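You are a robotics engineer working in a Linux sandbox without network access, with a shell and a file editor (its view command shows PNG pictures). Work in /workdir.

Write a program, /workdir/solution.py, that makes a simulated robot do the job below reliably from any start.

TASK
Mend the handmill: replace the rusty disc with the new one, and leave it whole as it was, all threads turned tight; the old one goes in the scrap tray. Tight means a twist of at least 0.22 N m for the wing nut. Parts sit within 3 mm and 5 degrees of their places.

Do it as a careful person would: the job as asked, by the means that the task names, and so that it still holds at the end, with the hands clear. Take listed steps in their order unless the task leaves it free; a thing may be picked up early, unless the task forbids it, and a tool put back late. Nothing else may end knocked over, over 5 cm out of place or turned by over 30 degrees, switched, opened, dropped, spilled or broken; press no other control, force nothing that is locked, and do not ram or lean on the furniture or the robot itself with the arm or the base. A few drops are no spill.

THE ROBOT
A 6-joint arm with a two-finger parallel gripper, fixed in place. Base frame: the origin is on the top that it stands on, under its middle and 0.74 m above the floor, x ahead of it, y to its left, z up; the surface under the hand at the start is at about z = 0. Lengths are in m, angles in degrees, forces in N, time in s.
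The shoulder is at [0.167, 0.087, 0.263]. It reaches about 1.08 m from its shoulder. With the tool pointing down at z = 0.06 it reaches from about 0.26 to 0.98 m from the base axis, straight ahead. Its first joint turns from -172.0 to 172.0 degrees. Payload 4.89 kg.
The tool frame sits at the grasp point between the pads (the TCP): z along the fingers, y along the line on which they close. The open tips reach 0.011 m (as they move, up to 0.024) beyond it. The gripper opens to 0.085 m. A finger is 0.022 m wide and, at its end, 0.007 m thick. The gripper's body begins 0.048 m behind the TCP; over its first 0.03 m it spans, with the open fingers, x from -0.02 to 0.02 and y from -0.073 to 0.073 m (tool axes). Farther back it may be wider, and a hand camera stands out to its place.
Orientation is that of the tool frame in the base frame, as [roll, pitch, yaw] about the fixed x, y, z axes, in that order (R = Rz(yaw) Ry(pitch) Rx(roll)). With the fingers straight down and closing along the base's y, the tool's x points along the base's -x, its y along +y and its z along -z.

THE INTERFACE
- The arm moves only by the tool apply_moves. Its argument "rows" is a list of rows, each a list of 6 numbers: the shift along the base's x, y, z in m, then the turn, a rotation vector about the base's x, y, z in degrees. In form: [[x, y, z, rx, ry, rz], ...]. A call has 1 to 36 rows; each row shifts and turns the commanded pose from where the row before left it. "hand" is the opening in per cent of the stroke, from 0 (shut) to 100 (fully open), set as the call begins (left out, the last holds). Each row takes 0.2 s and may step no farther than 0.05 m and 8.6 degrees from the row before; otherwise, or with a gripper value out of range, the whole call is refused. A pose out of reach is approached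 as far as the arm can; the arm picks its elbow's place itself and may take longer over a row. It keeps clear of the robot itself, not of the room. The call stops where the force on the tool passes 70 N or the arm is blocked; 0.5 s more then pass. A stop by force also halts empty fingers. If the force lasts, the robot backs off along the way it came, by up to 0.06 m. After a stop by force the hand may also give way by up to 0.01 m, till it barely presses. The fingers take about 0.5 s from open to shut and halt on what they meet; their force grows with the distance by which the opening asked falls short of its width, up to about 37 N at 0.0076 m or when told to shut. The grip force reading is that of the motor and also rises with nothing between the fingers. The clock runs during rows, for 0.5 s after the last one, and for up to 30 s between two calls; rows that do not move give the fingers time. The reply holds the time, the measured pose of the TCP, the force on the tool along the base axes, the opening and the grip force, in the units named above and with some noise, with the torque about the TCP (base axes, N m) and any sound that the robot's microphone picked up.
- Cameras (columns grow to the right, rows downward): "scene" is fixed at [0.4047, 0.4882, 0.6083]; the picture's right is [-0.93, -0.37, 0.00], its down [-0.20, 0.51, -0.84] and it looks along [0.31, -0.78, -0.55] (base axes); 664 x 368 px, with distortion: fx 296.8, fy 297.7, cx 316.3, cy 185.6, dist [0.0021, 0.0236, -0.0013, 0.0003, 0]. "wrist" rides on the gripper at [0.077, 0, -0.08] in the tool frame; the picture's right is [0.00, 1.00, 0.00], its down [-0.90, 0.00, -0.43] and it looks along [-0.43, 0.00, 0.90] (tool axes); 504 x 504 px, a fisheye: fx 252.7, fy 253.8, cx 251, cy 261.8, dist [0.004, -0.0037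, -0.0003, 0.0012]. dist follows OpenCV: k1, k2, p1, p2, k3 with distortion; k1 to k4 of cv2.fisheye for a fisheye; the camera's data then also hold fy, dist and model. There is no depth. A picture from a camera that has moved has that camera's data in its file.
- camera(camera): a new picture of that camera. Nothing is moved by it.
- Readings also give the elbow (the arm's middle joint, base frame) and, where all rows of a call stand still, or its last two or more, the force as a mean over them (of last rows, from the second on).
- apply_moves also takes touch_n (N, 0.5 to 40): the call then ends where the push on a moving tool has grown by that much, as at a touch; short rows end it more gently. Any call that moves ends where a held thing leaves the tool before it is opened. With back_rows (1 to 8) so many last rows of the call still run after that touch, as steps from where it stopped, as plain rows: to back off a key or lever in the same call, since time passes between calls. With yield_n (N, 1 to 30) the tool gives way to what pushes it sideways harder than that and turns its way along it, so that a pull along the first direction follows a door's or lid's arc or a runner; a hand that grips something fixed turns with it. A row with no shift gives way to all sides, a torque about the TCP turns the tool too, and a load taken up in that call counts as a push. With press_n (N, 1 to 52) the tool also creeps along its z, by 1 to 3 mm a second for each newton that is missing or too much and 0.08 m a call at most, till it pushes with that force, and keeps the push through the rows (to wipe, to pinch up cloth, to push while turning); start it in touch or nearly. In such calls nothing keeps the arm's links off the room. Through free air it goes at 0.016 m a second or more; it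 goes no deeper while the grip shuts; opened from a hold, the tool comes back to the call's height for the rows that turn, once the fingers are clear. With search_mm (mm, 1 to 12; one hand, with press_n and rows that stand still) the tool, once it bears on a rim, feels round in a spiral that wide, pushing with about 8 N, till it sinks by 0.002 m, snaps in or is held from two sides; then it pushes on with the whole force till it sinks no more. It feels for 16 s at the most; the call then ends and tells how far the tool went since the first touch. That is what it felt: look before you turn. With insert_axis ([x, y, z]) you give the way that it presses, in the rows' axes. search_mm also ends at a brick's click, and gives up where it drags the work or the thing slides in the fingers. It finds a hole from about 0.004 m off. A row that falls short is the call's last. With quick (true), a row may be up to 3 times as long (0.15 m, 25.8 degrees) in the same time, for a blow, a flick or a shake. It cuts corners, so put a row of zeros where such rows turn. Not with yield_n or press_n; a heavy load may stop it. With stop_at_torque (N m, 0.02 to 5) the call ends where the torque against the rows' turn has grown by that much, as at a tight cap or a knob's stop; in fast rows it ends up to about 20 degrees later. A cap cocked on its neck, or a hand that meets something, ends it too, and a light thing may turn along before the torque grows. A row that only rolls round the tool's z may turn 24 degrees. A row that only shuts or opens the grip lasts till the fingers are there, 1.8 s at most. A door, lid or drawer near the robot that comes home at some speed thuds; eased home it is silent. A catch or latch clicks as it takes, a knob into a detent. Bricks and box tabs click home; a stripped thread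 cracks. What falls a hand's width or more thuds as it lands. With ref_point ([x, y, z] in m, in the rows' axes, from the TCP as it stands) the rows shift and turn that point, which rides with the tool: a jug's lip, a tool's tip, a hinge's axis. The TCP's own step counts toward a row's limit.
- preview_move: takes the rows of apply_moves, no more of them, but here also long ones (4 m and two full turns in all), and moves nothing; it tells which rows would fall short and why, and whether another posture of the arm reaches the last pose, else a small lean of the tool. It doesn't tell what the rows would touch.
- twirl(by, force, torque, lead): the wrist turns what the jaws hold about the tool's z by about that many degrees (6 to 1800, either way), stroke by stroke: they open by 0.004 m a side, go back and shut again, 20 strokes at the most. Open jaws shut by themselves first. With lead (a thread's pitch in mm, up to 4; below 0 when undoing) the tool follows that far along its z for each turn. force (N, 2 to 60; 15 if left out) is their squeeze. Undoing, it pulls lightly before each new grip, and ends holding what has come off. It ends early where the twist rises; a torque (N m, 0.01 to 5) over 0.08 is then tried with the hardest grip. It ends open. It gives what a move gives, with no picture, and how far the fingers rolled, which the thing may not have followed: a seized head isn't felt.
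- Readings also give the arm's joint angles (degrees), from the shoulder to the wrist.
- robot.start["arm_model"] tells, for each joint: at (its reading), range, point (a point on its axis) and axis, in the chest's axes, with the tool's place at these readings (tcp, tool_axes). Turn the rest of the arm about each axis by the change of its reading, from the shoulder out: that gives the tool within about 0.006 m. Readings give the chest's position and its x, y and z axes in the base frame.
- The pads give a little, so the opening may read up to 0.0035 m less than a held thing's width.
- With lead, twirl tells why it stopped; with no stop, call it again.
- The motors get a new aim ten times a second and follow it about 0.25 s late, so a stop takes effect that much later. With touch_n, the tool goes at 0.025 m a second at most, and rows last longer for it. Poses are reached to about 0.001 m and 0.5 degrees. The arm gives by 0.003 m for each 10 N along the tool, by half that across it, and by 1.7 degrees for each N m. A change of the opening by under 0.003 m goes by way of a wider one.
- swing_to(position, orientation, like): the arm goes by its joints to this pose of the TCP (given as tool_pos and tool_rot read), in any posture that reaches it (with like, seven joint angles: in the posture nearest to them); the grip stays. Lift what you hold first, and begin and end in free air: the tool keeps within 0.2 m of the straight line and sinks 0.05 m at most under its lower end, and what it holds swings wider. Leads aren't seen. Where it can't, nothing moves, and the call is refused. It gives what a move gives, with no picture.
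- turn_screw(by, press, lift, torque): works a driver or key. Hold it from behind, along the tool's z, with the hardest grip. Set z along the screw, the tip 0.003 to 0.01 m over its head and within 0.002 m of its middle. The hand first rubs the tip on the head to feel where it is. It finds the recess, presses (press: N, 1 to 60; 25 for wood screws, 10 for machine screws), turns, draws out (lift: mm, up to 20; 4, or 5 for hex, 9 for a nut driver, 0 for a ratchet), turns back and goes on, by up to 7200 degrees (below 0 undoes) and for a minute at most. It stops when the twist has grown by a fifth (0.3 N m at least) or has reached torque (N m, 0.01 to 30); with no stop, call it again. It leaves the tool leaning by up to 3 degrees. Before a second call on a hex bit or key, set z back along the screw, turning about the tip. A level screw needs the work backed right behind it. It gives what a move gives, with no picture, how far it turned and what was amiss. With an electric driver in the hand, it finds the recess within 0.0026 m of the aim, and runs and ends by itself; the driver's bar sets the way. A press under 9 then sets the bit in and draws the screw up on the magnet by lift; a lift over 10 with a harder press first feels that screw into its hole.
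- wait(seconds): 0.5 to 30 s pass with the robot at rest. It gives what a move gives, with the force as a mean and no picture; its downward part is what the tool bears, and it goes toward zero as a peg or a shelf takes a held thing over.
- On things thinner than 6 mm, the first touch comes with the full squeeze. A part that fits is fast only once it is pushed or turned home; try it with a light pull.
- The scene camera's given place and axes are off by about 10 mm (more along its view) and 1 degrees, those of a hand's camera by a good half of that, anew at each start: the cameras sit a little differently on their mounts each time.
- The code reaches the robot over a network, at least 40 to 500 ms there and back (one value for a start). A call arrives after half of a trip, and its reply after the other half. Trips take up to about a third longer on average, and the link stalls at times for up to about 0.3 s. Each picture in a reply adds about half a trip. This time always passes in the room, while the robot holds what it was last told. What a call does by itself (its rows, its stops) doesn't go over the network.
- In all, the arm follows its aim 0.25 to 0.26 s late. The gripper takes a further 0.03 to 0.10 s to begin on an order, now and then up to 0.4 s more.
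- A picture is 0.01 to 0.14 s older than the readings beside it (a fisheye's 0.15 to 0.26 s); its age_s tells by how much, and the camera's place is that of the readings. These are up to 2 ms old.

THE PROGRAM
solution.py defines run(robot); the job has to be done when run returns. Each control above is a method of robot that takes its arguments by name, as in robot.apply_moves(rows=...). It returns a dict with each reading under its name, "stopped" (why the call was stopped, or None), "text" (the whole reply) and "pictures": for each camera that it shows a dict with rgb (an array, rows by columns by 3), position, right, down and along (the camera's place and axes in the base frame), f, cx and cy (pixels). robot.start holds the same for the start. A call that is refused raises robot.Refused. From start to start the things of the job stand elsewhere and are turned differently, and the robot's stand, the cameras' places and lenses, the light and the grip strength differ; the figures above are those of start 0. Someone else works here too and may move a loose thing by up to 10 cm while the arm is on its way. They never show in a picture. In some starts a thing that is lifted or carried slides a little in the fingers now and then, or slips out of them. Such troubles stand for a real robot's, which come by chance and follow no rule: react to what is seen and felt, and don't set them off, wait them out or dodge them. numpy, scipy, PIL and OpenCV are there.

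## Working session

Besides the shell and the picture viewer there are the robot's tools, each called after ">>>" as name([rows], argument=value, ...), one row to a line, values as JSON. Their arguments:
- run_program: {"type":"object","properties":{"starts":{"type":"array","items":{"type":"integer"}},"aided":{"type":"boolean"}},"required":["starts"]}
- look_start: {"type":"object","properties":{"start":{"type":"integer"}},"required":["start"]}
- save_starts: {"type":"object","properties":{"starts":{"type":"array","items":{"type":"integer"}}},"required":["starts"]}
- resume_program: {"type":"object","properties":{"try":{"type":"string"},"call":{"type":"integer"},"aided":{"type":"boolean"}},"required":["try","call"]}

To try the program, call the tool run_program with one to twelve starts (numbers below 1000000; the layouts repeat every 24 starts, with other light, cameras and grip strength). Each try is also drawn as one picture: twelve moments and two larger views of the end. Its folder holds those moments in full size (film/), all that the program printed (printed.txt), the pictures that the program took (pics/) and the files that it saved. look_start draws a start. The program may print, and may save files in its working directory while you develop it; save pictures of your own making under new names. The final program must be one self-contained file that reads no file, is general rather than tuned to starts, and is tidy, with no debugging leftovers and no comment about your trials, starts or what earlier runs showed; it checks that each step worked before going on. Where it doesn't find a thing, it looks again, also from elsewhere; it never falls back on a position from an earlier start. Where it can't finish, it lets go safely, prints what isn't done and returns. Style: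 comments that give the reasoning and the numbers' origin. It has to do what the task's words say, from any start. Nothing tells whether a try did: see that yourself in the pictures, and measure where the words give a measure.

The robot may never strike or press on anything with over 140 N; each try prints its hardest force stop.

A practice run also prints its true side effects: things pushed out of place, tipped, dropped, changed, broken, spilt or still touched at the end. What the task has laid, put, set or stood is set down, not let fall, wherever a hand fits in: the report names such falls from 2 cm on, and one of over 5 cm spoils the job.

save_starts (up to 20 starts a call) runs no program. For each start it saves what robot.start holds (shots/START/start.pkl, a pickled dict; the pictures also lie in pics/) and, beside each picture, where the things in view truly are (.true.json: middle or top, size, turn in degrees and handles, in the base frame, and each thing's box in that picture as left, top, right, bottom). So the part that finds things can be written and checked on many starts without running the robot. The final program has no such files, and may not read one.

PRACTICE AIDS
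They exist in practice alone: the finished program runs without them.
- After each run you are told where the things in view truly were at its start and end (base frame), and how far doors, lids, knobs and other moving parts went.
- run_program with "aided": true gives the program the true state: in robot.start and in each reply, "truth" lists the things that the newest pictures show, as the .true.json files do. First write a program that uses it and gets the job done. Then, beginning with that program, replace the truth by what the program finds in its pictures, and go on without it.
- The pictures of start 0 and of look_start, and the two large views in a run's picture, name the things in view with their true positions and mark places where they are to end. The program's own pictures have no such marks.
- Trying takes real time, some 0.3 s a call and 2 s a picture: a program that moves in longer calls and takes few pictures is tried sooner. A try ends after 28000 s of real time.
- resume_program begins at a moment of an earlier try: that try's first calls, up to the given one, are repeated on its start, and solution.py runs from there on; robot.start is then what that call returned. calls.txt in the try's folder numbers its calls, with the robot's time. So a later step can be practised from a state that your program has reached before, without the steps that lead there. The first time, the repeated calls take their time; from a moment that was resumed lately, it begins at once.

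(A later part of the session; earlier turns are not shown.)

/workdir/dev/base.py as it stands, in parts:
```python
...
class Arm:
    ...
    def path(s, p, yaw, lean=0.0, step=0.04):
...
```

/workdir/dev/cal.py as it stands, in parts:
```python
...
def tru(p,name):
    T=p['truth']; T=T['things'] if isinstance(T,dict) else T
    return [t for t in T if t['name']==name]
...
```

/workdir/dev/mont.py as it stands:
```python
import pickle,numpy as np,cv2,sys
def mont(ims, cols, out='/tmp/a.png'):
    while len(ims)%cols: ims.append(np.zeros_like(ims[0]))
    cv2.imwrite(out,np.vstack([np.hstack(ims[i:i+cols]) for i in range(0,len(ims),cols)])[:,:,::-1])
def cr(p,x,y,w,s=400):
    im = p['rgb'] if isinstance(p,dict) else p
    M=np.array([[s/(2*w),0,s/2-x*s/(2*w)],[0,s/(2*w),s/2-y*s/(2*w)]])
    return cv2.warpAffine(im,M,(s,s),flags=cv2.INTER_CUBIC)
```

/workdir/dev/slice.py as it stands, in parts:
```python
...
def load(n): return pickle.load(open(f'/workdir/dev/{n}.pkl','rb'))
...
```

View /tmp/a.png

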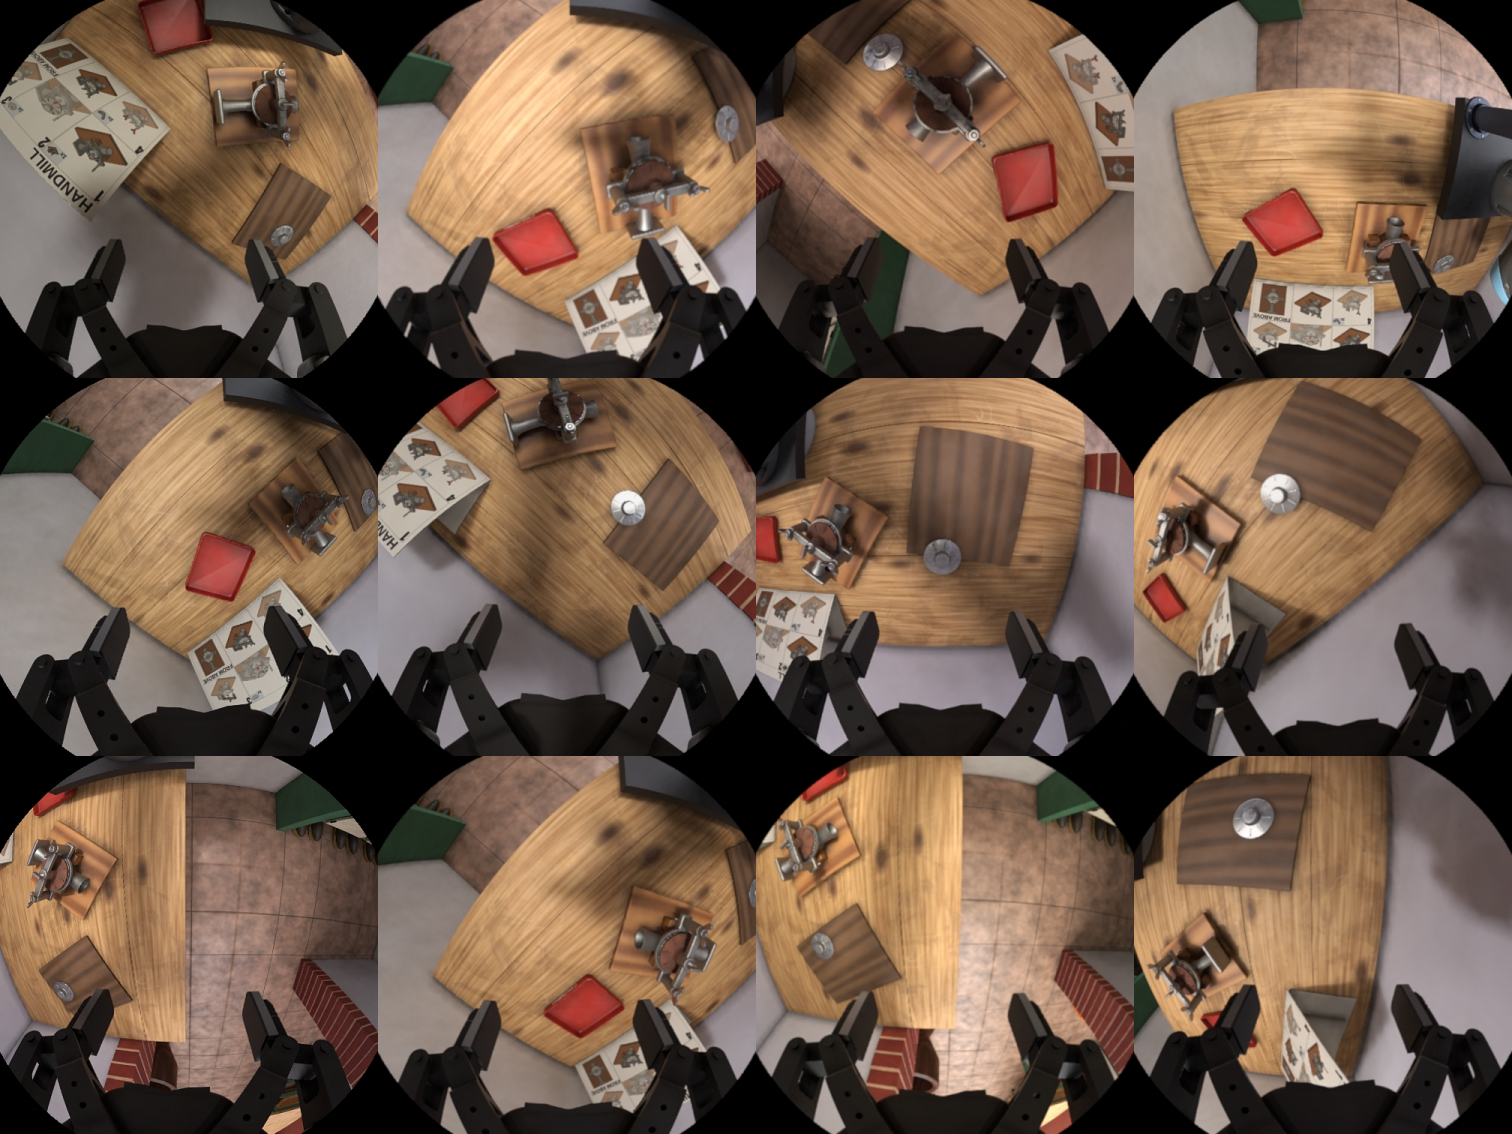

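View /tmp/b.png

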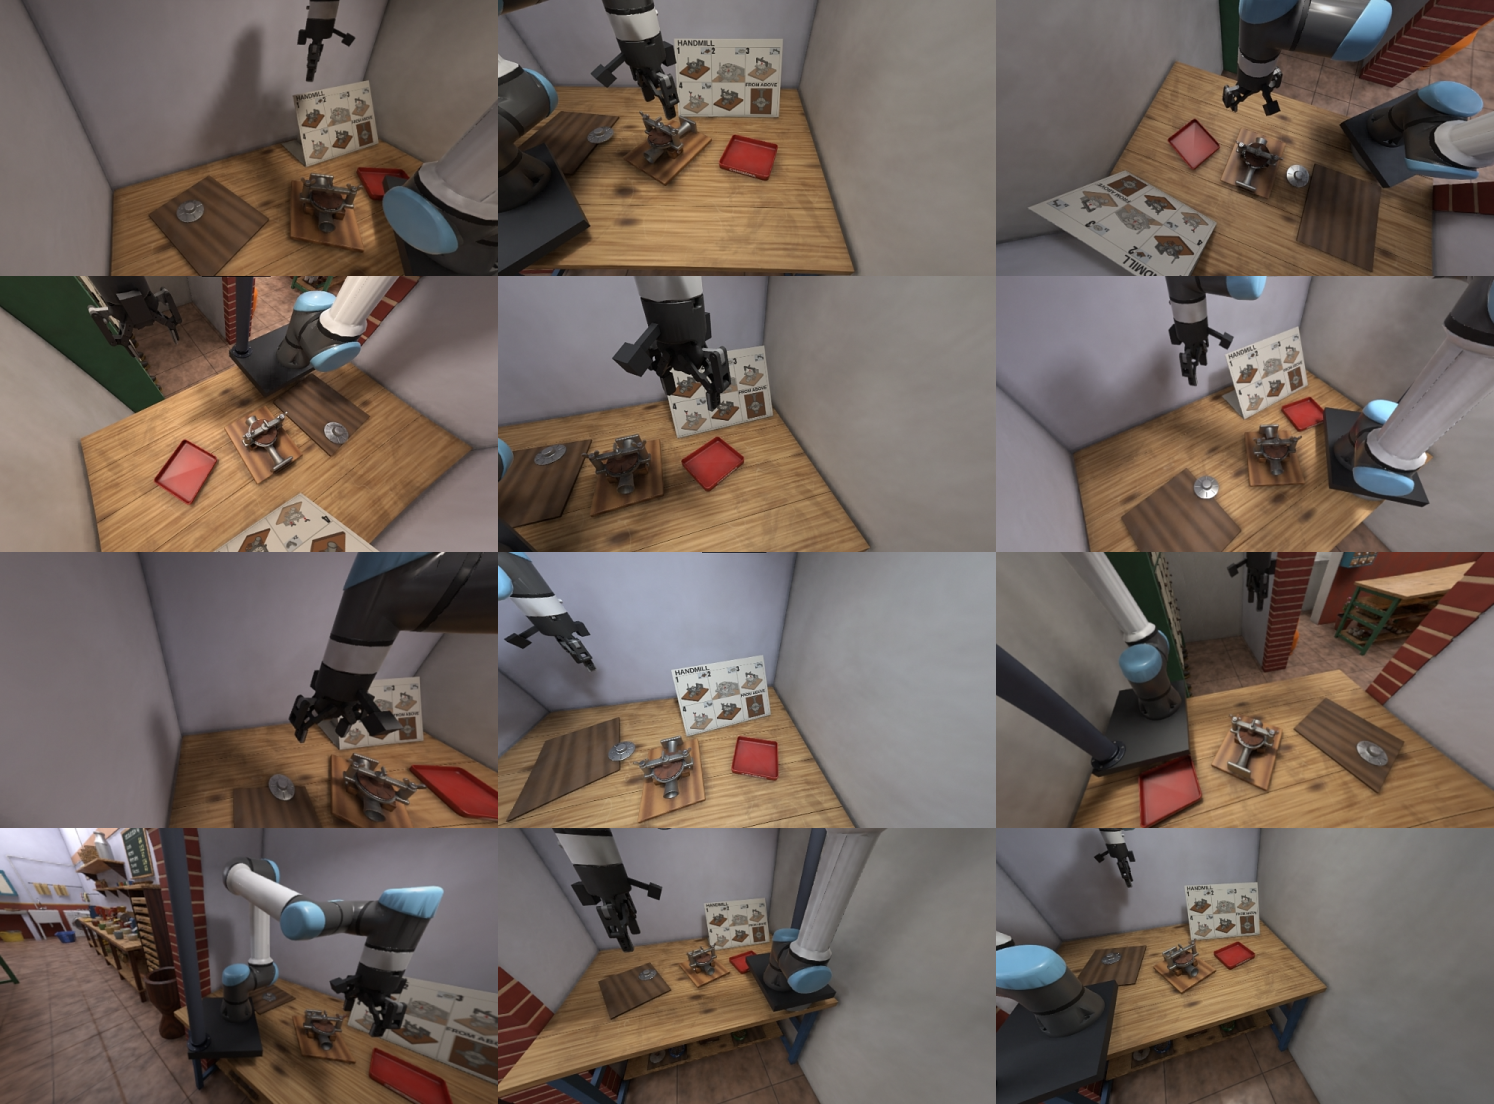

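```bash
cd /workdir/dev; cat > p1.py <<'E'
"""Mend the handmill: swap its rusty disc for the new one and screw it together again.

Lengths are in m and angles in degrees unless noted; the shapes of the parts are in mm.
"""
import itertools

import cv2
import numpy as np
from scipy import ndimage
from scipy.optimize import least_squares
from scipy.spatial import ConvexHull
from scipy.spatial.transform import Rotation as Rot


# ---------------------------------------------------------------- geometry

def wrap(angle, period=360.0):
    return (angle + period / 2) % period - period / 2


def turn(axis, angle):
    return Rot.from_euler(axis, angle, degrees=True).as_matrix()


def heading(angle):
    return turn('z', angle)[:, 0]


def bearing(vector):
    return np.degrees(np.arctan2(vector[1], vector[0]))


def apart(a, b):
    """Distance seen from above."""
    return np.linalg.norm(np.asarray(a)[..., :2] - np.asarray(b)[..., :2], axis=-1)


class Pose:
    """A rigid placement: calling it maps points, multiplying chains placements."""

    def __init__(self, t=(0, 0, 0), R=np.eye(3)):
        self.t, self.R = np.array(t, float), np.array(R, float)
        self.yaw = bearing(self.R[:, 0])
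        self.tilt = np.degrees(np.arccos(np.clip(self.R[2, 2], -1, 1)))

    def __call__(self, points):
        return np.asarray(points) @ self.R.T + self.t

    def __mul__(self, other):
        return Pose(self(other.t), self.R @ other.R)

    def inv(self):
        return Pose(-self.R.T @ self.t, self.R.T)


def level(t, yaw):
    return Pose(t, turn('z', yaw))


# ---------------------------------------------------------------- the parts

BRIGHT, DULL, VAGUE = 1, 2, 3  # stands out from the wood / does not / is not to be trusted


class Solid:
    """A convex piece of a part, given by its corners in mm."""

    def __init__(self, corners, finish=BRIGHT):
        self.corners, self.finish = np.array(corners, float) / 1000, finish
        planes = np.unique(ConvexHull(self.corners).equations.round(7), axis=0)
        self.normals, self.offsets = planes[:, :3], planes[:, 3]
        self.middle = (self.corners.min(0) + self.corners.max(0)) / 2
        self.radius = np.linalg.norm(self.corners - self.middle, axis=1).max()


def rod(rings, x=0, finish=BRIGHT, sides=20):
    """An upright turned piece; rings are (radius, z)."""
    angles = np.arange(sides) * 2 * np.pi / sides
    return Solid([(x + r * np.cos(a), r * np.sin(a), z) for r, z in rings for a in angles], finish)


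def pipe(rings, z):
    """A turned piece that lies along y; rings are (radius, y)."""
    angles = np.arange(20) * np.pi / 10
    return Solid([(r * np.cos(a), y, z + r * np.sin(a)) for r, y in rings for a in angles])


def box(xs, ys, zs, finish=BRIGHT):
    return Solid(list(itertools.product(xs, ys, zs)), finish)


def disc(finish):
    return [rod([(45, 0), (45, 4.5), (16, 9)], 0, finish, 40), rod([(16, 5), (16, 26)], 0, finish)]


# Sizes are measured from close pictures. A part's origin is the middle of its foot, with x
# along the nut's wings, the yoke's bar or the mill's two studs.
WING = ((6, 3), (17, 10), (21, 16), (21, 19.5), (15.5, 24), (11, 20), (6, 10))
NUT = [rod([(7.5, 0), (7.5, 12)]), rod([(4.3, -0.05), (4.3, 12.05)], 0, DULL),
       *(Solid([(side * x, y, z) for y in (-2.5, 2.5) for x, z in WING]) for side in (-1, 1))]
YOKE = [box((-56, 56), (-8.5, 8.5), (36, 49.5)), rod([(13, 34.5), (13, 51)]),
        rod([(4, 51), (4, 62)]), box((-3.5, 3.5), (-14, 14), (60, 75)),
        *(rod([(11, 0), (11, 50)], x) for x in (-64, 64)),
        *(rod([(4.6, -0.05), (4.6, 50.05)], x, DULL) for x in (-64, 64))]
BODY = [rod([(49, 74), (49, 86)], sides=40), box((-78, 78), (-13.5, 13.5), (66, 76)),
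        box((-36, 36), (108, 116), (16, 82)), pipe([(14, 0), (14, 80)], 47),
        pipe([(14, 80), (18, 108)], 47), pipe([(17, -45), (22, -76)], 47),
        *(rod([(4, 76), (4, 142)], x) for x in (-64, 64))]
NEW_DISC, OLD_DISC = disc(BRIGHT), disc(DULL)
TRAY = [box((-85, 85), (-75, 75), (0, 24))]
BOARD = [box((-130, 130), (-150, 150), (0, 10))]

DISC_SEAT, YOKE_SEAT = Pose((0, 0, 0.086)), Pose((0, 0, 0.078))  # in the mill's frame
NUT_SEATS = [Pose((-0.064, 0, 0.128)), Pose((0.064, 0, 0.128))]
WHOLE_MILL = [(BODY, Pose()), (OLD_DISC, DISC_SEAT), (YOKE, YOKE_SEAT),
              *((NUT, seat) for seat in NUT_SEATS)]


def trace(eye, rays, scene):
    """Cast rays into a list of (solids, pose): the depth, item and finish that each meets."""
    shape, rays = rays.shape[:-1], rays.reshape(-1, 3)
    depth, owner = np.full(len(rays), np.inf), np.full(len(rays), -1)
    look = np.zeros(len(rays), int)
    for item, (solids, pose) in enumerate(scene):
        origin, d = pose.inv()(eye), rays @ pose.R
        for solid in solids:
            c = solid.middle - origin
            near = np.flatnonzero(c @ c - (d @ c) ** 2 < solid.radius ** 2)
            slope = d[near] @ solid.normals.T + 1e-12
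            t = -(solid.normals @ origin + solid.offsets) / slope
            front = np.where(slope < 0, t, -np.inf)
            enter, leave = front.max(1), np.where(slope > 0, t, np.inf).min(1)
            hit = (enter > 0) & (enter < leave) & (enter < depth[near])
            i, face = near[hit], front[hit].argmax(1)
            depth[i], owner[i], look[i] = enter[hit], item, solid.finish
            if solid.finish == BRIGHT:  # steel that mirrors the table takes on its colour
                bounce = rays[i, 2] - 2 * slope[hit, face] * (solid.normals[face] @ pose.R[2])
                look[i[bounce < -0.55]] = DULL
    return depth.reshape(shape), owner.reshape(shape), look.reshape(shape)


# ---------------------------------------------------------------- pictures

def sample(image, px):
    px = px.astype(np.float32)
    return cv2.remap(image, px[..., 0], px[..., 1], cv2.INTER_LINEAR)


def grid(centre, half, cell, z=0.0):
    """The points of a square plan around centre."""
    steps = np.arange(-round(half / cell), round(half / cell) + 1) * cell
    x, y = np.meshgrid(centre[0] + steps, centre[1] + steps)
    return np.dstack([x, y, np.full_like(x, z)])


def ramp(value, none, full):
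    return np.clip((value - none) / (full - none), 0, 1).astype(np.float32)


class View:
    """A picture with its camera and the colour maps that tell the things apart."""

    def __init__(self, picture, fix=np.zeros(6)):
        self.picture = picture
        self.focal = np.array([picture['f'], picture.get('fy', picture['f'])])
        self.centre = np.array([picture['cx'], picture['cy']])
        self.fisheye = picture.get('model') == 'fisheye'
        self.radial = np.array(picture['dist'][:4 if self.fisheye else 2])
        self.hand = []
        self.mount(fix)
        r, g, b = np.moveaxis(cv2.GaussianBlur(picture['rgb'].astype('f4'), (0, 0), 0.6) + 4, 2, 0)
        self.light = np.log((r + g + b) / 3)
        self.tint = np.dstack([r - 1.08 * b, b])  # first layer: zero on steel, however bright
        # log(R/B) is near 0.1 on steel and over 0.45 on wood and rust; log(R/G) less half of
        # that is about -0.04 on the table, 0.1 on rust and 0.4 on the tray.
        self.warm = np.log(r / b)
        self.ruddy = np.log(r / g) - self.warm / 2
        y, x = np.indices(r.shape)
        self.seen = np.ones(r.shape, np.float32)
        self.clear = self.seen
        if self.fisheye:  # the image circle; the fingers stand in its lower two fifths
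            self.seen = (np.hypot(x - self.centre[0], y - self.centre[1]) < 255).astype('f4')
            self.clear = self.seen * (y < self.centre[1] + 45)

    def mount(self, fix):
        """Place the camera, with a shift and turn of its own axes as the correction."""
        axes = np.column_stack([self.picture[key] for key in ('right', 'down', 'along')])
        axes = Rot.from_matrix(axes).as_matrix()
        self.eye = self.picture['position'] + axes @ fix[:3]
        self.axes = axes @ Rot.from_rotvec(fix[3:]).as_matrix()

    def stretch(self, t):
        return 1 + t * t * np.polyval(self.radial[::-1], t * t)

    def project(self, points):
        q = (np.asarray(points) - self.eye) @ self.axes
        r = np.hypot(q[..., 0], q[..., 1]) + 1e-12
        t = np.minimum(np.arctan2(r, q[..., 2]), 1.3)
        t = t if self.fisheye else np.tan(t)
        return q[..., :2] * (t * self.stretch(t) / r)[..., None] * self.focal + self.centre

    def rays(self, px):
        m = (np.asarray(px, float) - self.centre) / self.focal
        t = r = np.linalg.norm(m, axis=-1, keepdims=True) + 1e-12
        for _ in range(4):
            t = r / self.stretch(t)
        t = t if self.fisheye else np.arctan(t)
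        return np.concatenate([m * np.sin(t) / r, np.cos(t)], -1) @ self.axes.T

    def on_table(self, px):
        d = self.rays(px)
        return self.eye - d * self.eye[2] / np.minimum(d[..., 2:], -1e-3)


def steel(view):
    return ramp(view.warm, 0.46, 0.18)


def red(view):
    return ramp(view.ruddy, 0.18, 0.3)


def rust(view):
    return ramp(view.ruddy, 0.0, 0.08) - red(view)


def dark_wood(view):
    """The parts board, which is about half as bright as the table."""
    wood = (view.warm > 0.33) & (view.ruddy < 0.15)
    table = np.percentile(view.light[(view.warm > 0.45) & (view.ruddy < 0.05)], 70)
    return ramp(view.light - table, -0.25, -0.6) * wood


def plan(views, colour, points):
    """A colour map at these points: 0.5 where all views show it, -0.5 where none does."""
    total, weight = 0, 0
    for view in views:
        px = view.project(points)
        total = total + sample((colour(view) - 0.5) * view.clear, px)
        weight = weight + sample(view.clear, px)
    return total / np.maximum(weight, 1)


def spot(views, colour, scene, centre, half, cell, yaws=(0,), count=1):
    """Search a square for a level thing. Returns the best few as (score up to 1, pose).

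    The thing's top view is cut into layers, and each is compared with the pictures as they
    fall on a plane at that height: the colour should be on the thing and not just beside it.
    """
    size = max(apart(pose(s.corners), (0, 0)).max() for solids, pose in scene for s in solids)
    rays = grid((0, 0), size + 5 * cell, cell, -9.0)
    depth, _, look = trace(np.array([0, 0, 9.0]), rays / np.linalg.norm(rays, axis=2)[..., None], scene)
    inside = look == BRIGHT
    distance, nearest = ndimage.distance_transform_edt(~inside, return_indices=True)
    beside = (distance > 1) & (distance <= 4.5)
    weights = (inside / inside.sum() - beside / beside.sum()).astype(np.float32)
    layers = np.round((9.0 - depth[tuple(nearest)]) / (3 * cell)) * 3 * cell
    scores = 0
    middle = (len(weights) // 2,) * 2
    for z in np.unique(layers[weights != 0]):
        seen = plan(views, colour, grid(centre, half + middle[0] * cell, cell, centre[2] + z))
        stencils = (cv2.warpAffine(weights * (layers == z), cv2.getRotationMatrix2D(middle, -yaw, 1),
                                   weights.shape) for yaw in map(float, yaws))
        scores = scores + np.array([cv2.matchTemplate(seen, s, cv2.TM_CCORR) for s in stencils])
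    points = grid(centre, (scores.shape[1] // 2) * cell, cell, centre[2])
    found = []
    for _ in range(count):
        k, y, x = np.unravel_index(scores.argmax(), scores.shape)
        found.append((float(scores[k, y, x]), level(points[y, x], yaws[k])))
        scores[:, apart(points, points[y, x]) < size] = -1
    return found
E
cat > t3.py <<'E'
import sys,pickle,json,time,os; sys.path.insert(0,'/workdir/dev')
from p1 import *
np.set_printoptions(suppress=True,precision=3)
for n in range(24):
    if not os.path.exists(f'/workdir/shots/{n}/start.pkl'): continue
    s=pickle.load(open(f'/workdir/shots/{n}/start.pkl','rb'))
    T=json.load(open(f'/workdir/shots/{n}/pics/000_scene.true.json'))['things']+json.load(open(f'/workdir/shots/{n}/pics/000_wrist.true.json'))['things']
    y=[t for t in T if t['name']=='mill yoke'][0]
    V=[View(p) for p in s['pictures'].values()]
    t=time.time(); out=[]
    for vs in (V,V[:1],V[1:]):
        r=spot(vs,steel,WHOLE_MILL,(0.35,0,0),0.6,0.006,range(0,360,10),2)
        out.append('%.2f/%.2f d%3.0f a%4.0f'%(r[0][0],r[1][0],apart(r[0][1].t,y['centre'])*1000,wrap(r[0][1].yaw-y['yaw'])))
    print(n,list(s['pictures']),' | '.join(out),'%.1f'%(time.time()-t))
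E
python3 t3.py
```

```text
0 ['scene', 'wrist'] 0.34/0.28 d 11 a   2 | 0.32/0.29 d 12 a-178 | 0.55/0.38 d 11 a   2 0.3
1 ['scene', 'wrist'] 0.40/0.38 d317 a -54 | 0.40/0.37 d317 a -54 | 0.45/0.30 d  4 a  -4 0.2
2 ['scene', 'wrist'] 0.55/0.34 d  6 a  -5 | 0.64/0.32 d 10 a  -5 | 0.61/0.24 d  5 a  -5 0.2
3 ['scene', 'wrist'] 0.68/0.31 d  1 a   2 | 0.69/0.31 d  1 a   2 | 0.30/0.22 d266 a   2 0.2
4 ['scene', 'wrist'] 0.39/0.32 d  6 a   3 | 0.43/0.36 d 11 a   3 | 0.50/0.34 d  8 a   3 0.2
5 ['scene', 'wrist'] 0.54/0.33 d  6 a  -5 | 0.47/0.35 d 12 a  -5 | 0.61/0.32 d  6 a  -5 0.2
6 ['scene', 'wrist'] 0.38/0.28 d  7 a  -3 | 0.38/0.29 d 16 a  -3 | 0.48/0.32 d  7 a  -3 0.2
7 ['scene', 'wrist'] 0.35/0.33 d362 a-111 | 0.56/0.35 d 25 a  -1 | 0.52/0.29 d 14 a  -1 0.2
8 ['scene', 'wrist'] 0.49/0.29 d  3 a  -2 | 0.56/0.35 d  7 a  -2 | 0.42/0.30 d  3 a  -2 0.2
9 ['scene', 'wrist'] 0.38/0.32 d  4 a   0 | 0.38/0.32 d  4 a   0 | 0.44/0.27 d  4 a   0 0.2
10 ['scene', 'wrist'] 0.40/0.36 d  1 a  -2 | 0.37/0.36 d  1 a  -2 | 0.34/0.32 d937 a -22 0.2
11 ['scene', 'wrist'] 0.35/0.33 d 22 a  -7 | 0.38/0.33 d 18 a 173 | 0.25/0.23 d 13 a   3 0.2
12 ['scene', 'wrist'] 0.53/0.47 d 22 a   4 | 0.57/0.47 d 22 a   4 | 0.32/0.27 d351 a  -6 0.2
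13 ['scene', 'wrist'] 0.49/0.34 d  7 a   2 | 0.49/0.33 d 12 a   2 | 0.69/0.33 d  7 a   2 0.2
14 ['scene', 'wrist'] 0.52/0.30 d  6 a   0 | 0.58/0.34 d 15 a   0 | 0.79/0.32 d  8 a   0 0.2
15 ['scene', 'wrist'] 0.39/0.26 d  4 a   5 | 0.41/0.32 d 25 a  -5 | 0.53/0.33 d  4 a   5 0.2
17 ['scene', 'wrist'] 0.62/0.36 d  4 a  -1 | 0.66/0.34 d  4 a  -1 | 0.71/0.32 d  4 a  -1 0.2
18 ['scene', 'wrist'] 0.50/0.30 d 10 a   0 | 0.57/0.34 d 12 a   0 | 0.31/0.30 d840 a   0 0.2
19 ['scene', 'wrist'] 0.54/0.34 d  6 a   4 | 0.53/0.34 d  8 a  -6 | 0.64/0.31 d  7 a   4 0.2
20 ['scene', 'wrist'] 0.58/0.26 d  5 a  -3 | 0.45/0.26 d 15 a  -3 | 0.82/0.32 d  5 a  -3 0.2
21 ['scene', 'wrist'] 0.35/0.28 d 12 a  -0 | 0.43/0.31 d 20 a  -0 | 0.53/0.25 d  7 a  -0 0.2
22 ['scene', 'wrist'] 0.66/0.29 d  4 a  -5 | 0.66/0.31 d  4 a  -5 | 0.30/0.27 d324 a 105 0.2
23 ['scene', 'wrist'] 0.52/0.29 d 10 a   2 | 0.67/0.30 d  9 a   2 | 0.43/0.26 d  4 a   2 0.2
```

```bash
cd /workdir/dev; cat > /tmp/m.py <<'E'
import sys,pickle,json,time,os; sys.path.insert(0,'/workdir/dev')
from p1 import *
from mont import *
ims=[]
for n in (1,7,11,12):
    s=pickle.load(open(f'/workdir/shots/{n}/start.pkl','rb'))
    for k in ('scene','wrist'):
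        v=View(s['pictures'][k]); G=grid((0.35,0,0),0.6,0.0035,0.05); px=v.project(G)
        ims+= [sample(v.picture['rgb'],px), (np.dstack([sample(rust(v),px),sample(steel(v),px),sample(dark_wood(v),px)])*255).astype('u1')]
mont(ims,4)
E
python3 /tmp/m.py
```

```text
(no output)
```

View /tmp/a.png

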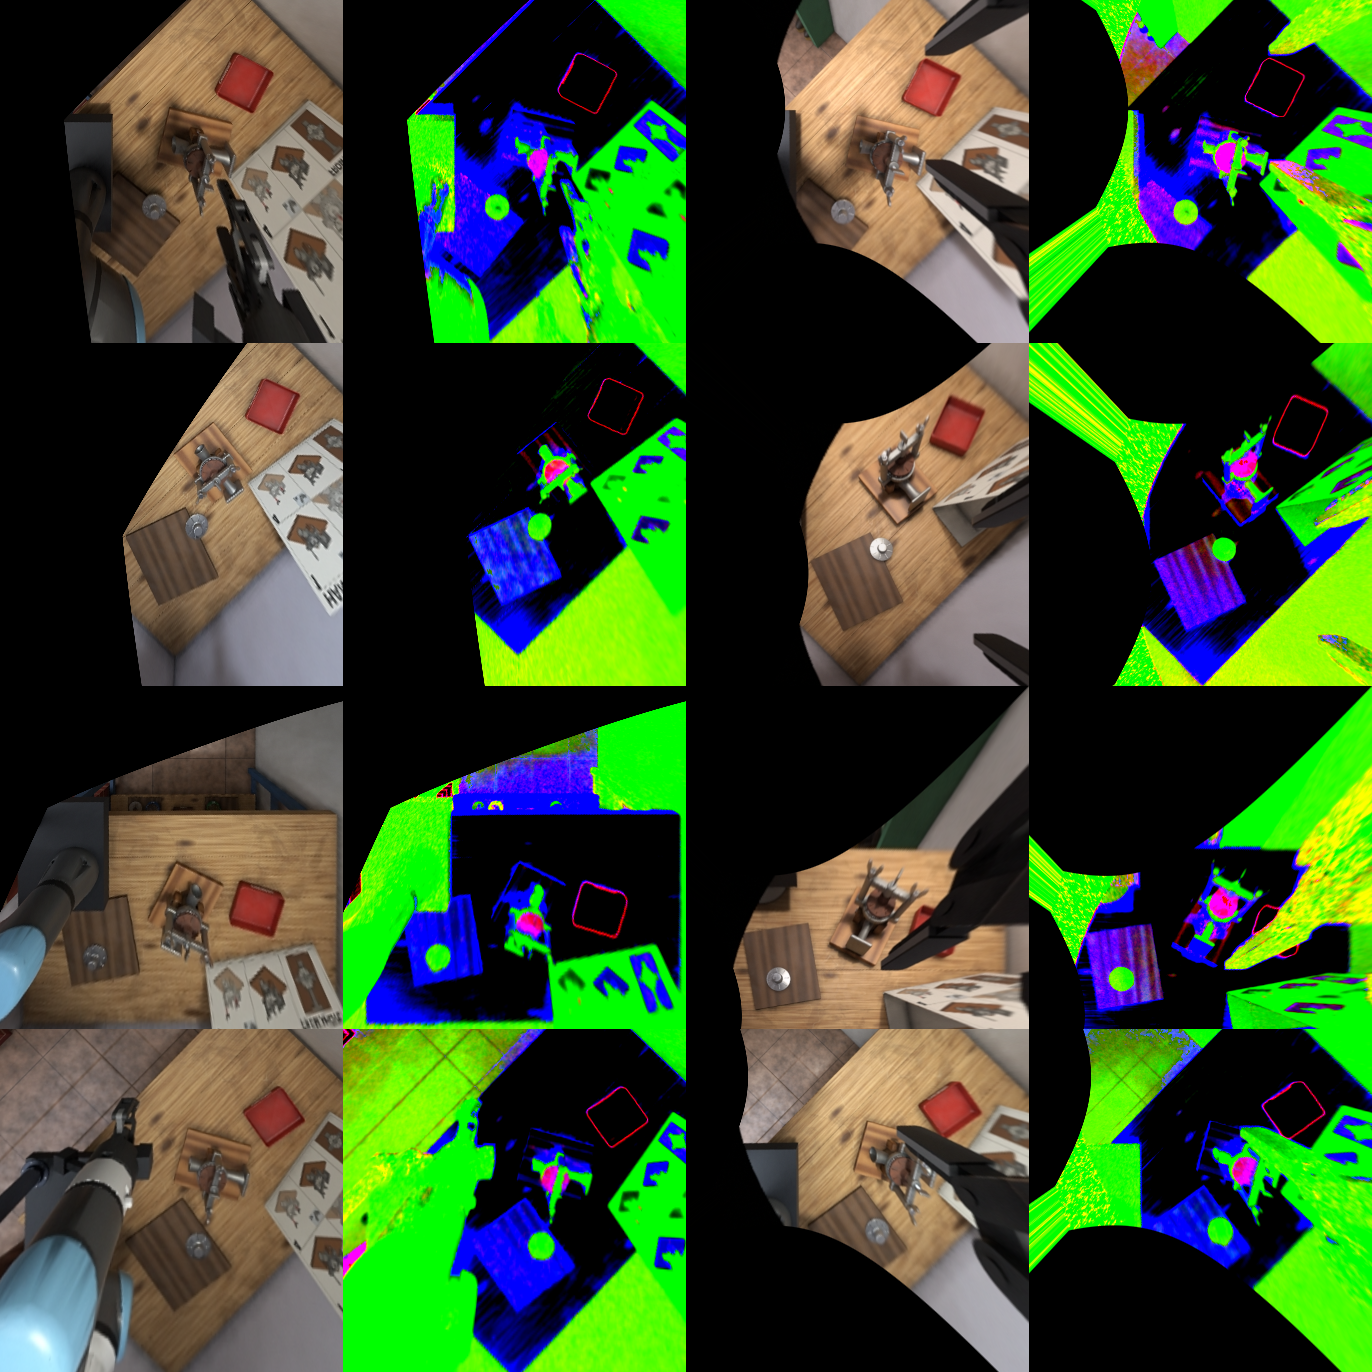

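>>> save_starts(starts=[24,25,26,27,28,29,30,31,32,33,34,35,36,37,38,39,40,41,42,43])

```text
shots/24: start.pkl, pics/000_scene.true.json, pics/000_wrist.true.json
shots/25: start.pkl, pics/000_scene.true.json, pics/000_wrist.true.json
shots/26: start.pkl, pics/000_scene.true.json, pics/000_wrist.true.json
shots/27: start.pkl, pics/000_scene.true.json, pics/000_wrist.true.json
shots/28: start.pkl, pics/000_scene.true.json, pics/000_wrist.true.json
shots/29: start.pkl, pics/000_scene.true.json, pics/000_wrist.true.json
shots/30: start.pkl, pics/000_scene.true.json, pics/000_wrist.true.json
shots/31: start.pkl, pics/000_scene.true.json, pics/000_wrist.true.json
shots/32: start.pkl, pics/000_scene.true.json, pics/000_wrist.true.json
shots/33: start.pkl, pics/000_scene.true.json, pics/000_wrist.true.json
shots/34: start.pkl, pics/000_scene.true.json, pics/000_wrist.true.json
shots/35: start.pkl, pics/000_scene.true.json, pics/000_wrist.true.json
shots/36: start.pkl, pics/000_scene.true.json, pics/000_wrist.true.json
shots/37: start.pkl, pics/000_scene.true.json, pics/000_wrist.true.json
shots/38: start.pkl, pics/000_scene.true.json, pics/000_wrist.true.json
shots/39: start.pkl, pics/000_scene.true.json, pics/000_wrist.true.json
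start 40: the simulator could not run this start; take another
shots/41: start.pkl, pics/000_scene.true.json, pics/000_wrist.true.json
shots/42: start.pkl, pics/000_scene.true.json, pics/000_wrist.true.json
shots/43: start.pkl, pics/000_scene.true.json, pics/000_wrist.true.json
```

```bash
cd /workdir/dev; python3 - <<'E'
s=open('p1.py').read()
i=s.index('def spot(')
s=s[:i]+'''def likeness(views, colour, scene, centre, half, cell, yaws):
    """How well a level thing would match at each yaw and each cell of a square, up to 1.

    The thing's top view is cut into layers, and each is compared with the pictures as they
    fall on a plane at that height: the colour should be on the thing and not just beside it.
    """
    size = max(apart(pose(s.corners), (0, 0)).max() for solids, pose in scene for s in solids)
    rays = grid((0, 0), size + 5 * cell, cell, -9.0)  # seen from 9 m above
    depth, _, look = trace(9 * UP, rays / np.linalg.norm(rays, axis=2, keepdims=True), scene)
    inside = look == BRIGHT
    distance, nearest = ndimage.distance_transform_edt(~inside, return_indices=True)
    beside = (distance > 1) & (distance <= 4.5)
    weights = (inside / inside.sum() - beside / beside.sum()).astype(np.float32)
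    layers = np.round((9 - depth[tuple(nearest)]) / (3 * cell)) * 3 * cell
    margin = len(weights) // 2
    scores = 0
    for z in np.unique(layers[weights != 0]):
        shown = plan(views, colour, grid(centre, (round(half / cell) + margin) * cell, cell, centre[2] + z))
        spins = (cv2.getRotationMatrix2D((margin, margin), -float(yaw), 1) for yaw in yaws)
        stencils = (cv2.warpAffine(weights * (layers == z), spin, weights.shape) for spin in spins)
        scores = scores + np.array([cv2.matchTemplate(shown, s, cv2.TM_CCORR) for s in stencils])
    return scores


def spot(views, cues, centre, half, cell, yaws=(0,), count=1, spacing=0.05):
    """The best few places for a thing as (score, pose); its cues are (colour, scene) pairs."""
    scores = np.mean([likeness(views, *cue, centre, half, cell, yaws) for cue in cues], axis=0)
    points, found = grid(centre, half, cell, centre[2]), []
    for _ in range(count):
        k, y, x = np.unravel_index(scores.argmax(), scores.shape)
        found.append((float(scores[k, y, x]), level(points[y, x], yaws[k])))
        scores[:, apart(points, points[y, x]) < spacing] = -1
    return found
'''
s=s.replace("return ramp(view.ruddy, 0.0, 0.08) - red(view)","return ramp(view.ruddy, 0.01, 0.08) * ramp(view.warm, 0.25, 0.4) * (1 - red(view))")
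s=s.replace("def wrap(","UP = np.array([0.0, 0.0, 1.0])\n\n\ndef wrap(",1)
open('p1.py','w').write(s)
s=open('t3.py').read()
s=s.replace("spot(vs,steel,WHOLE_MILL,(0.35,0,0),0.6,0.006,range(0,360,10),2)","spot(vs,[(steel,WHOLE_MILL),(rust,[(NEW_DISC,DISC_SEAT)])],(0.35,0,0),0.6,0.006,range(0,360,10),2,0.12)").replace('range(24)','range(44)')
open('t3.py','w').write(s)
E
python3 t3.py
```

```text
0 ['scene', 'wrist'] 0.35/0.22 d  7 a   2 | 0.45/0.14 d 12 a-178 | 0.47/0.22 d 11 a   2 0.3
1 ['scene', 'wrist'] 0.43/0.20 d  2 a  -4 | 0.43/0.20 d 10 a  -4 | 0.47/0.17 d  2 a  -4 0.3
2 ['scene', 'wrist'] 0.42/0.19 d  6 a  -5 | 0.48/0.18 d 11 a  -5 | 0.46/0.21 d  5 a  -5 0.3
3 ['scene', 'wrist'] 0.56/0.20 d  6 a   2 | 0.56/0.21 d  6 a   2 | 0.14/0.13 d493 a-138 0.3
4 ['scene', 'wrist'] 0.45/0.16 d  3 a   3 | 0.51/0.17 d 11 a   3 | 0.52/0.16 d  8 a   3 0.3
5 ['scene', 'wrist'] 0.49/0.21 d  6 a  -5 | 0.49/0.21 d  6 a   5 | 0.51/0.20 d  4 a  -5 0.3
6 ['scene', 'wrist'] 0.44/0.17 d 11 a  -3 | 0.50/0.17 d 16 a  -3 | 0.46/0.15 d  7 a  -3 0.3
7 ['scene', 'wrist'] 0.30/0.17 d 12 a  -1 | 0.50/0.17 d 25 a  -1 | 0.52/0.15 d 14 a  -1 0.3
8 ['scene', 'wrist'] 0.48/0.20 d  3 a  -2 | 0.49/0.22 d  7 a  -2 | 0.46/0.19 d  3 a  -2 0.3
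9 ['scene', 'wrist'] 0.52/0.25 d  4 a   0 | 0.55/0.25 d  9 a   0 | 0.52/0.18 d  4 a   0 0.3
10 ['scene', 'wrist'] 0.49/0.21 d  1 a  -2 | 0.54/0.21 d  5 a  -2 | 0.35/0.18 d  7 a  -2 0.3
11 ['scene', 'wrist'] 0.46/0.17 d 13 a  -7 | 0.49/0.17 d 18 a 173 | 0.39/0.18 d 13 a   3 0.3
12 ['scene', 'wrist'] 0.46/0.25 d 27 a  -6 | 0.51/0.25 d 27 a  -6 | 0.27/0.14 d  3 a-176 0.3
13 ['scene', 'wrist'] 0.45/0.26 d  5 a   2 | 0.51/0.26 d 12 a   2 | 0.59/0.16 d  7 a   2 0.3
14 ['scene', 'wrist'] 0.46/0.15 d  6 a   0 | 0.54/0.17 d 15 a   0 | 0.60/0.16 d  8 a   0 0.3
15 ['scene', 'wrist'] 0.39/0.18 d  4 a   5 | 0.43/0.18 d 17 a   5 | 0.47/0.20 d  4 a   5 0.3
17 ['scene', 'wrist'] 0.50/0.21 d  4 a  -1 | 0.51/0.21 d  4 a  -1 | 0.58/0.21 d  4 a  -1 0.3
18 ['scene', 'wrist'] 0.51/0.23 d 10 a   0 | 0.49/0.24 d 17 a   0 | 0.42/0.16 d 11 a-180 0.3
19 ['scene', 'wrist'] 0.45/0.23 d  2 a  -6 | 0.49/0.23 d  8 a  -6 | 0.48/0.18 d  7 a   4 0.3
20 ['scene', 'wrist'] 0.45/0.14 d  5 a  -3 | 0.31/0.15 d 15 a  -3 | 0.66/0.16 d  5 a  -3 0.3
21 ['scene', 'wrist'] 0.45/0.15 d  6 a  -0 | 0.48/0.15 d 12 a  -0 | 0.50/0.18 d  4 a  -0 0.3
22 ['scene', 'wrist'] 0.50/0.18 d  4 a  -5 | 0.50/0.18 d  4 a  -5 | 0.16/0.16 d 11 a  -5 0.3
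23 ['scene', 'wrist'] 0.49/0.24 d 10 a   2 | 0.52/0.26 d 16 a   2 | 0.50/0.14 d  4 a   2 0.3
24 ['scene', 'wrist'] 0.39/0.24 d 11 a   2 | 0.45/0.24 d 14 a   2 | 0.47/0.17 d 11 a   2 0.3
25 ['scene', 'wrist'] 0.43/0.17 d 15 a  -3 | 0.46/0.18 d 21 a  -3 | 0.50/0.17 d 10 a  -3 0.3
26 ['scene', 'wrist'] 0.39/0.22 d 11 a  -5 | 0.54/0.22 d 17 a  -5 | 0.33/0.19 d  2 a  -5 0.3
27 ['scene', 'wrist'] 0.52/0.16 d 12 a   2 | 0.51/0.23 d 18 a   2 | 0.64/0.15 d  6 a   2 0.3
28 ['scene', 'wrist'] 0.43/0.15 d  3 a   3 | 0.53/0.18 d 17 a   3 | 0.47/0.22 d  3 a   3 0.3
29 ['scene', 'wrist'] 0.28/0.19 d  8 a   5 | 0.48/0.17 d 28 a  -5 | 0.47/0.20 d  8 a  -5 0.3
30 ['scene', 'wrist'] 0.52/0.28 d 15 a  -3 | 0.56/0.28 d 15 a  -3 | 0.14/0.14 d299 a 127 0.3
31 ['scene', 'wrist'] 0.43/0.16 d  4 a 179 | 0.50/0.16 d  6 a 179 | 0.47/0.21 d  8 a  -1 0.3
32 ['scene', 'wrist'] 0.39/0.18 d  2 a  -2 | 0.50/0.18 d  5 a  -2 | 0.48/0.14 d 19 a  -2 0.3
33 ['scene', 'wrist'] 0.53/0.18 d  9 a   0 | 0.49/0.18 d  4 a   0 | 0.64/0.17 d  9 a   0 0.3
34 ['scene', 'wrist'] 0.47/0.26 d  5 a  -2 | 0.52/0.26 d 11 a  -2 | 0.52/0.18 d  1 a  -2 0.3
35 ['scene', 'wrist'] 0.26/0.17 d  5 a   3 | 0.43/0.17 d 26 a   3 | 0.48/0.17 d  5 a   3 0.3
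36 ['scene', 'wrist'] 0.49/0.23 d 17 a   4 | 0.51/0.23 d 16 a   4 | 0.48/0.15 d 15 a   4 0.3
37 ['scene', 'wrist'] 0.46/0.18 d  5 a   2 | 0.52/0.18 d 13 a   2 | 0.52/0.16 d  7 a   2 0.3
38 ['scene', 'wrist'] 0.43/0.14 d  9 a   0 | 0.52/0.16 d  6 a   0 | 0.50/0.14 d  8 a   0 0.3
39 ['scene', 'wrist'] 0.38/0.16 d 13 a   5 | 0.42/0.17 d 30 a 175 | 0.54/0.17 d  5 a   5 0.3
41 ['scene', 'wrist'] 0.36/0.25 d  4 a  -1 | 0.44/0.25 d 20 a  -1 | 0.58/0.18 d  6 a  -1 0.3
42 ['scene', 'wrist'] 0.51/0.25 d  9 a   0 | 0.52/0.25 d  9 a   0 | 0.52/0.17 d  5 a   0 0.3
43 ['scene', 'wrist'] 0.49/0.18 d  7 a  -6 | 0.52/0.21 d 18 a   4 | 0.53/0.20 d  4 a  -6 0.3
```

```bash
cd /workdir; sed -n '80,96p' solution.py; cd dev; cat > t4.py <<'E'
import sys,pickle,json,time,os; sys.path.insert(0,'/workdir/dev')
from p1 import *
from mont import *
from cal import tru
FIX=pickle.load(open('fixes.pkl','rb'))
np.set_printoptions(suppress=True,precision=3)
ims=[]
for n in range(1,9):
    P=pickle.load(open(f's{n}.pkl','rb')); V=[View(p,FIX[f's{n}']) for p in P if p['tag'] in('cal',)]
    T=lambda name:[t for p in P[:9] if p.get('truth') for t in tru(p,name) if 'centre' in t][0]
    y=T('mill yoke'); mill=level(np.array(y['centre'])*[1,1,0],y['yaw'])
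    t=time.time()
    out=[]
    for name,cues,cell,yaws,z in (('new disc',[(steel,[(NEW_DISC,Pose())])],0.004,(0,),0.01),('scrap tray',[(red,[(TRAY,Pose())])],0.005,range(0,180,10),0)):
        r=spot(V,cues,mill.t+z*UP,0.55,cell,yaws,2,0.1)
        out.append('%.2f/%.2f d%3.0f'%(r[0][0],r[1][0],apart(r[0][1].t,T(name)['centre'])*1000))
    r=spot(V,[(dark_wood,[(BOARD,Pose())])],mill((-0.28,0,0)),0.35,0.006,range(0,180,5),2,0.1); b=r[0][1]
    print(n,len(V),out,'%.2f/%.2f'%(r[0][0],r[1][0]),mill.inv()(b.t),wrap(b.yaw-mill.yaw,180),'%.1f'%(time.time()-t))
    G=grid((0.35,0),0.6,0.0027,0.0); acc=0;w=0
    for v in V:
        px=v.project(G); m=sample(v.clear,px)[...,None]; acc=acc+sample(v.picture['rgb'],px)*m; w=w+m
    im=(acc/np.maximum(w,1e-3)).astype('u1')
    q=lambda p:((np.array(p)[...,:2]-G[0,0,:2])/0.0027).round().astype(np.int32)
    cv2.polylines(im,[q(b([(-.13,-.15,0),(.13,-.15,0),(.13,.15,0),(-.13,.15,0)]))],True,(0,255,0))
    cv2.circle(im,tuple(map(int,q((0.06,0)))),int(0.25/0.0027),(0,255,255))
    ims.append(im)
mont(ims,4)
E
python3 t4.py
```

```text
    return [[0,0,0,0,0,-deg/n]]*n
def orbit(a, c, z, tag, rs=(-150,-90,-30,30,90,150), back=0.03):
    for r in rs:
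        yw=a.yaw_at(c,r); e=np.array([np.cos(np.radians(yw)),np.sin(np.radians(yw))])
        a.go(np.r_[c[:2]-back*e,z], yw, still=1, hand=100); a.pic(tag=tag)
def run(robot):
    a = Arm(robot)
    for cam,p in robot.start['pictures'].items():
        p=dict(p); p['tag']='start'+cam; p['tool']=(a.p,a.R); p['truth']=robot.start['truth']; p['gap']=0.085; a.pics.append(p)
    y = truth(robot.start, 'mill yoke')[0]; c = np.array(y['centre']); yaw=y['yaw']
    d0 = np.array(truth(robot.start, 'new disc')[0]['centre'])
    a.go([a.p[0],a.p[1],0.33])
    orbit(a, c, 0.31, 'cal', (-130,-45,45,130))
    orbit(a, c, 0.22, 'mill', (120,-120), back=0.05)
    a.shift([0,0,0.08]); a.go([d0[0],d0[1],0.3], a.yaw_at(d0,-100))
    p=a.pic(tag='disc0'); d=np.array(truth(p,'new disc')[0]['centre'])
    if np.linalg.norm(d-d0)>0.003: print('moved', d0, d)
1 4 ['0.91/0.42 d  5', '0.85/0.25 d  7'] 0.31/0.27 [-0.389 -0.14   0.   ] 36.0 0.2
2 4 ['0.91/0.43 d  3', '0.87/0.25 d  6'] 0.41/0.29 [-0.361  0.081  0.   ] 0.0 0.1
3 4 ['0.98/0.42 d  3', '0.91/0.25 d  7'] 0.37/0.35 [-0.463  0.084  0.   ] -88.0 0.1
4 4 ['0.94/0.42 d  4', '0.91/0.26 d  4'] 0.43/0.31 [-0.427  0.052  0.   ] 88.0 0.1
5 4 ['0.89/0.40 d  9', '0.74/0.27 d  7'] 0.30/0.26 [-0.042  0.029  0.   ] -35.0 0.1
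6 4 ['0.97/0.38 d  2', '0.73/0.26 d 11'] 0.23/0.22 [-0.12   0.008  0.   ] -37.99999999999997 0.1
7 4 ['0.93/0.40 d  6', '0.73/0.25 d 10'] 0.42/0.26 [-0.366  0.201  0.   ] 14.0 0.1
8 4 ['0.94/0.38 d  7', '0.82/0.29 d 10'] 0.48/0.35 [-0.341 -0.185  0.   ] 63.0 0.1
```

View /tmp/a.png

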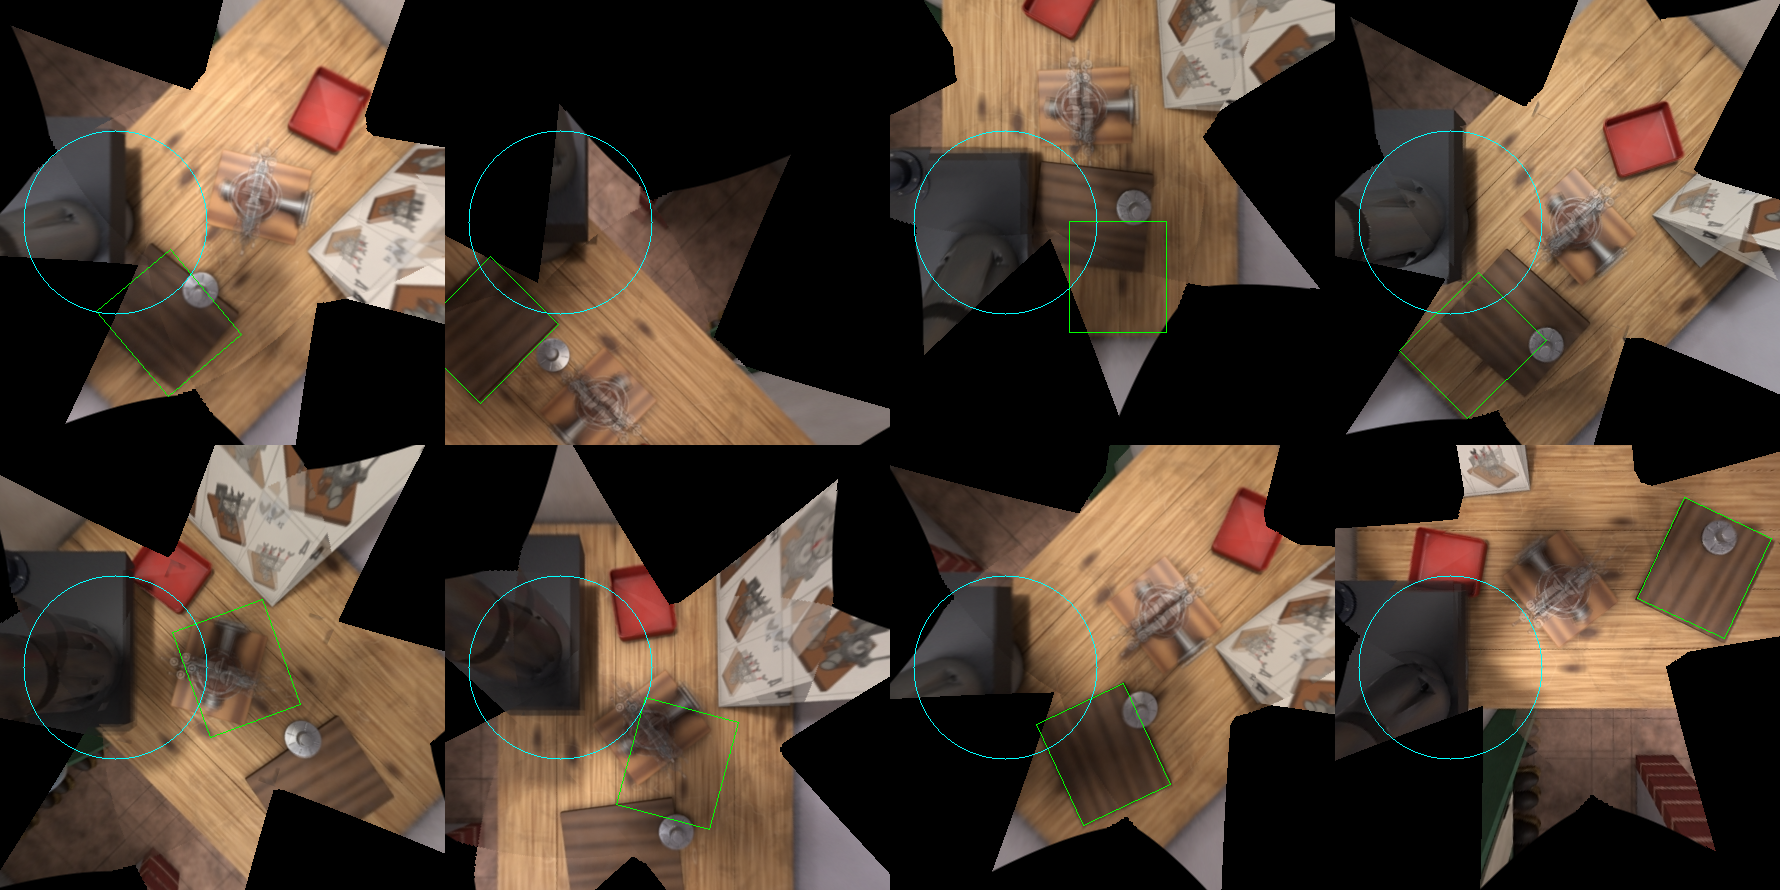

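```bash
cd /workdir/dev; cat > t5.py <<'E'
import sys,pickle,json,time,os; sys.path.insert(0,'/workdir/dev')
from p1 import *
from mont import *
from cal import tru
FIX=pickle.load(open('fixes.pkl','rb'))
ims=[]
for n in range(1,9):
    P=pickle.load(open(f's{n}.pkl','rb')); V=[View(p,FIX[f's{n}']) for p in P if p['tag'] in('cal','disc0')]
    y=tru(P[3],'mill yoke')[0]; mill=level(np.array(y['centre'])*[1,1,0],y['yaw'])
    G=grid(mill.t,0.55,0.0025,0.0); acc=0;w=0
    for v in V:
        px=v.project(G); m=sample(v.clear,px); 
        wood=(v.warm>0.45)&(v.ruddy<0.1)&(v.clear>0)
        acc=acc+sample(cv2.GaussianBlur(v.ruddy,(0,0),1.0),px)*m; w=w+m
    R=acc/np.maximum(w,1e-3); 
    print(n,np.percentile(R[(w>0.9)&(apart(G,mill.t)>0.17)&(apart(G,mill.t)<0.3)],[10,25,50]).round(3))
    im=cv2.applyColorMap((ramp(R,-0.08,0.08)*255).astype('u1'),cv2.COLORMAP_JET)[...,::-1]*(w>0.5)[...,None]
    ims.append(im.astype('u1'))
mont(ims,4)
E
python3 t5.py
```

```text
1 [-0.049 -0.043 -0.036]
2 [-0.041 -0.036 -0.031]
3 [-0.059 -0.052 -0.039]
4 [-0.059 -0.054 -0.041]
5 [-0.058 -0.052 -0.044]
6 [-0.036 -0.029 -0.019]
7 [-0.052 -0.047 -0.041]
8 [-0.041 -0.036 -0.03 ]
```

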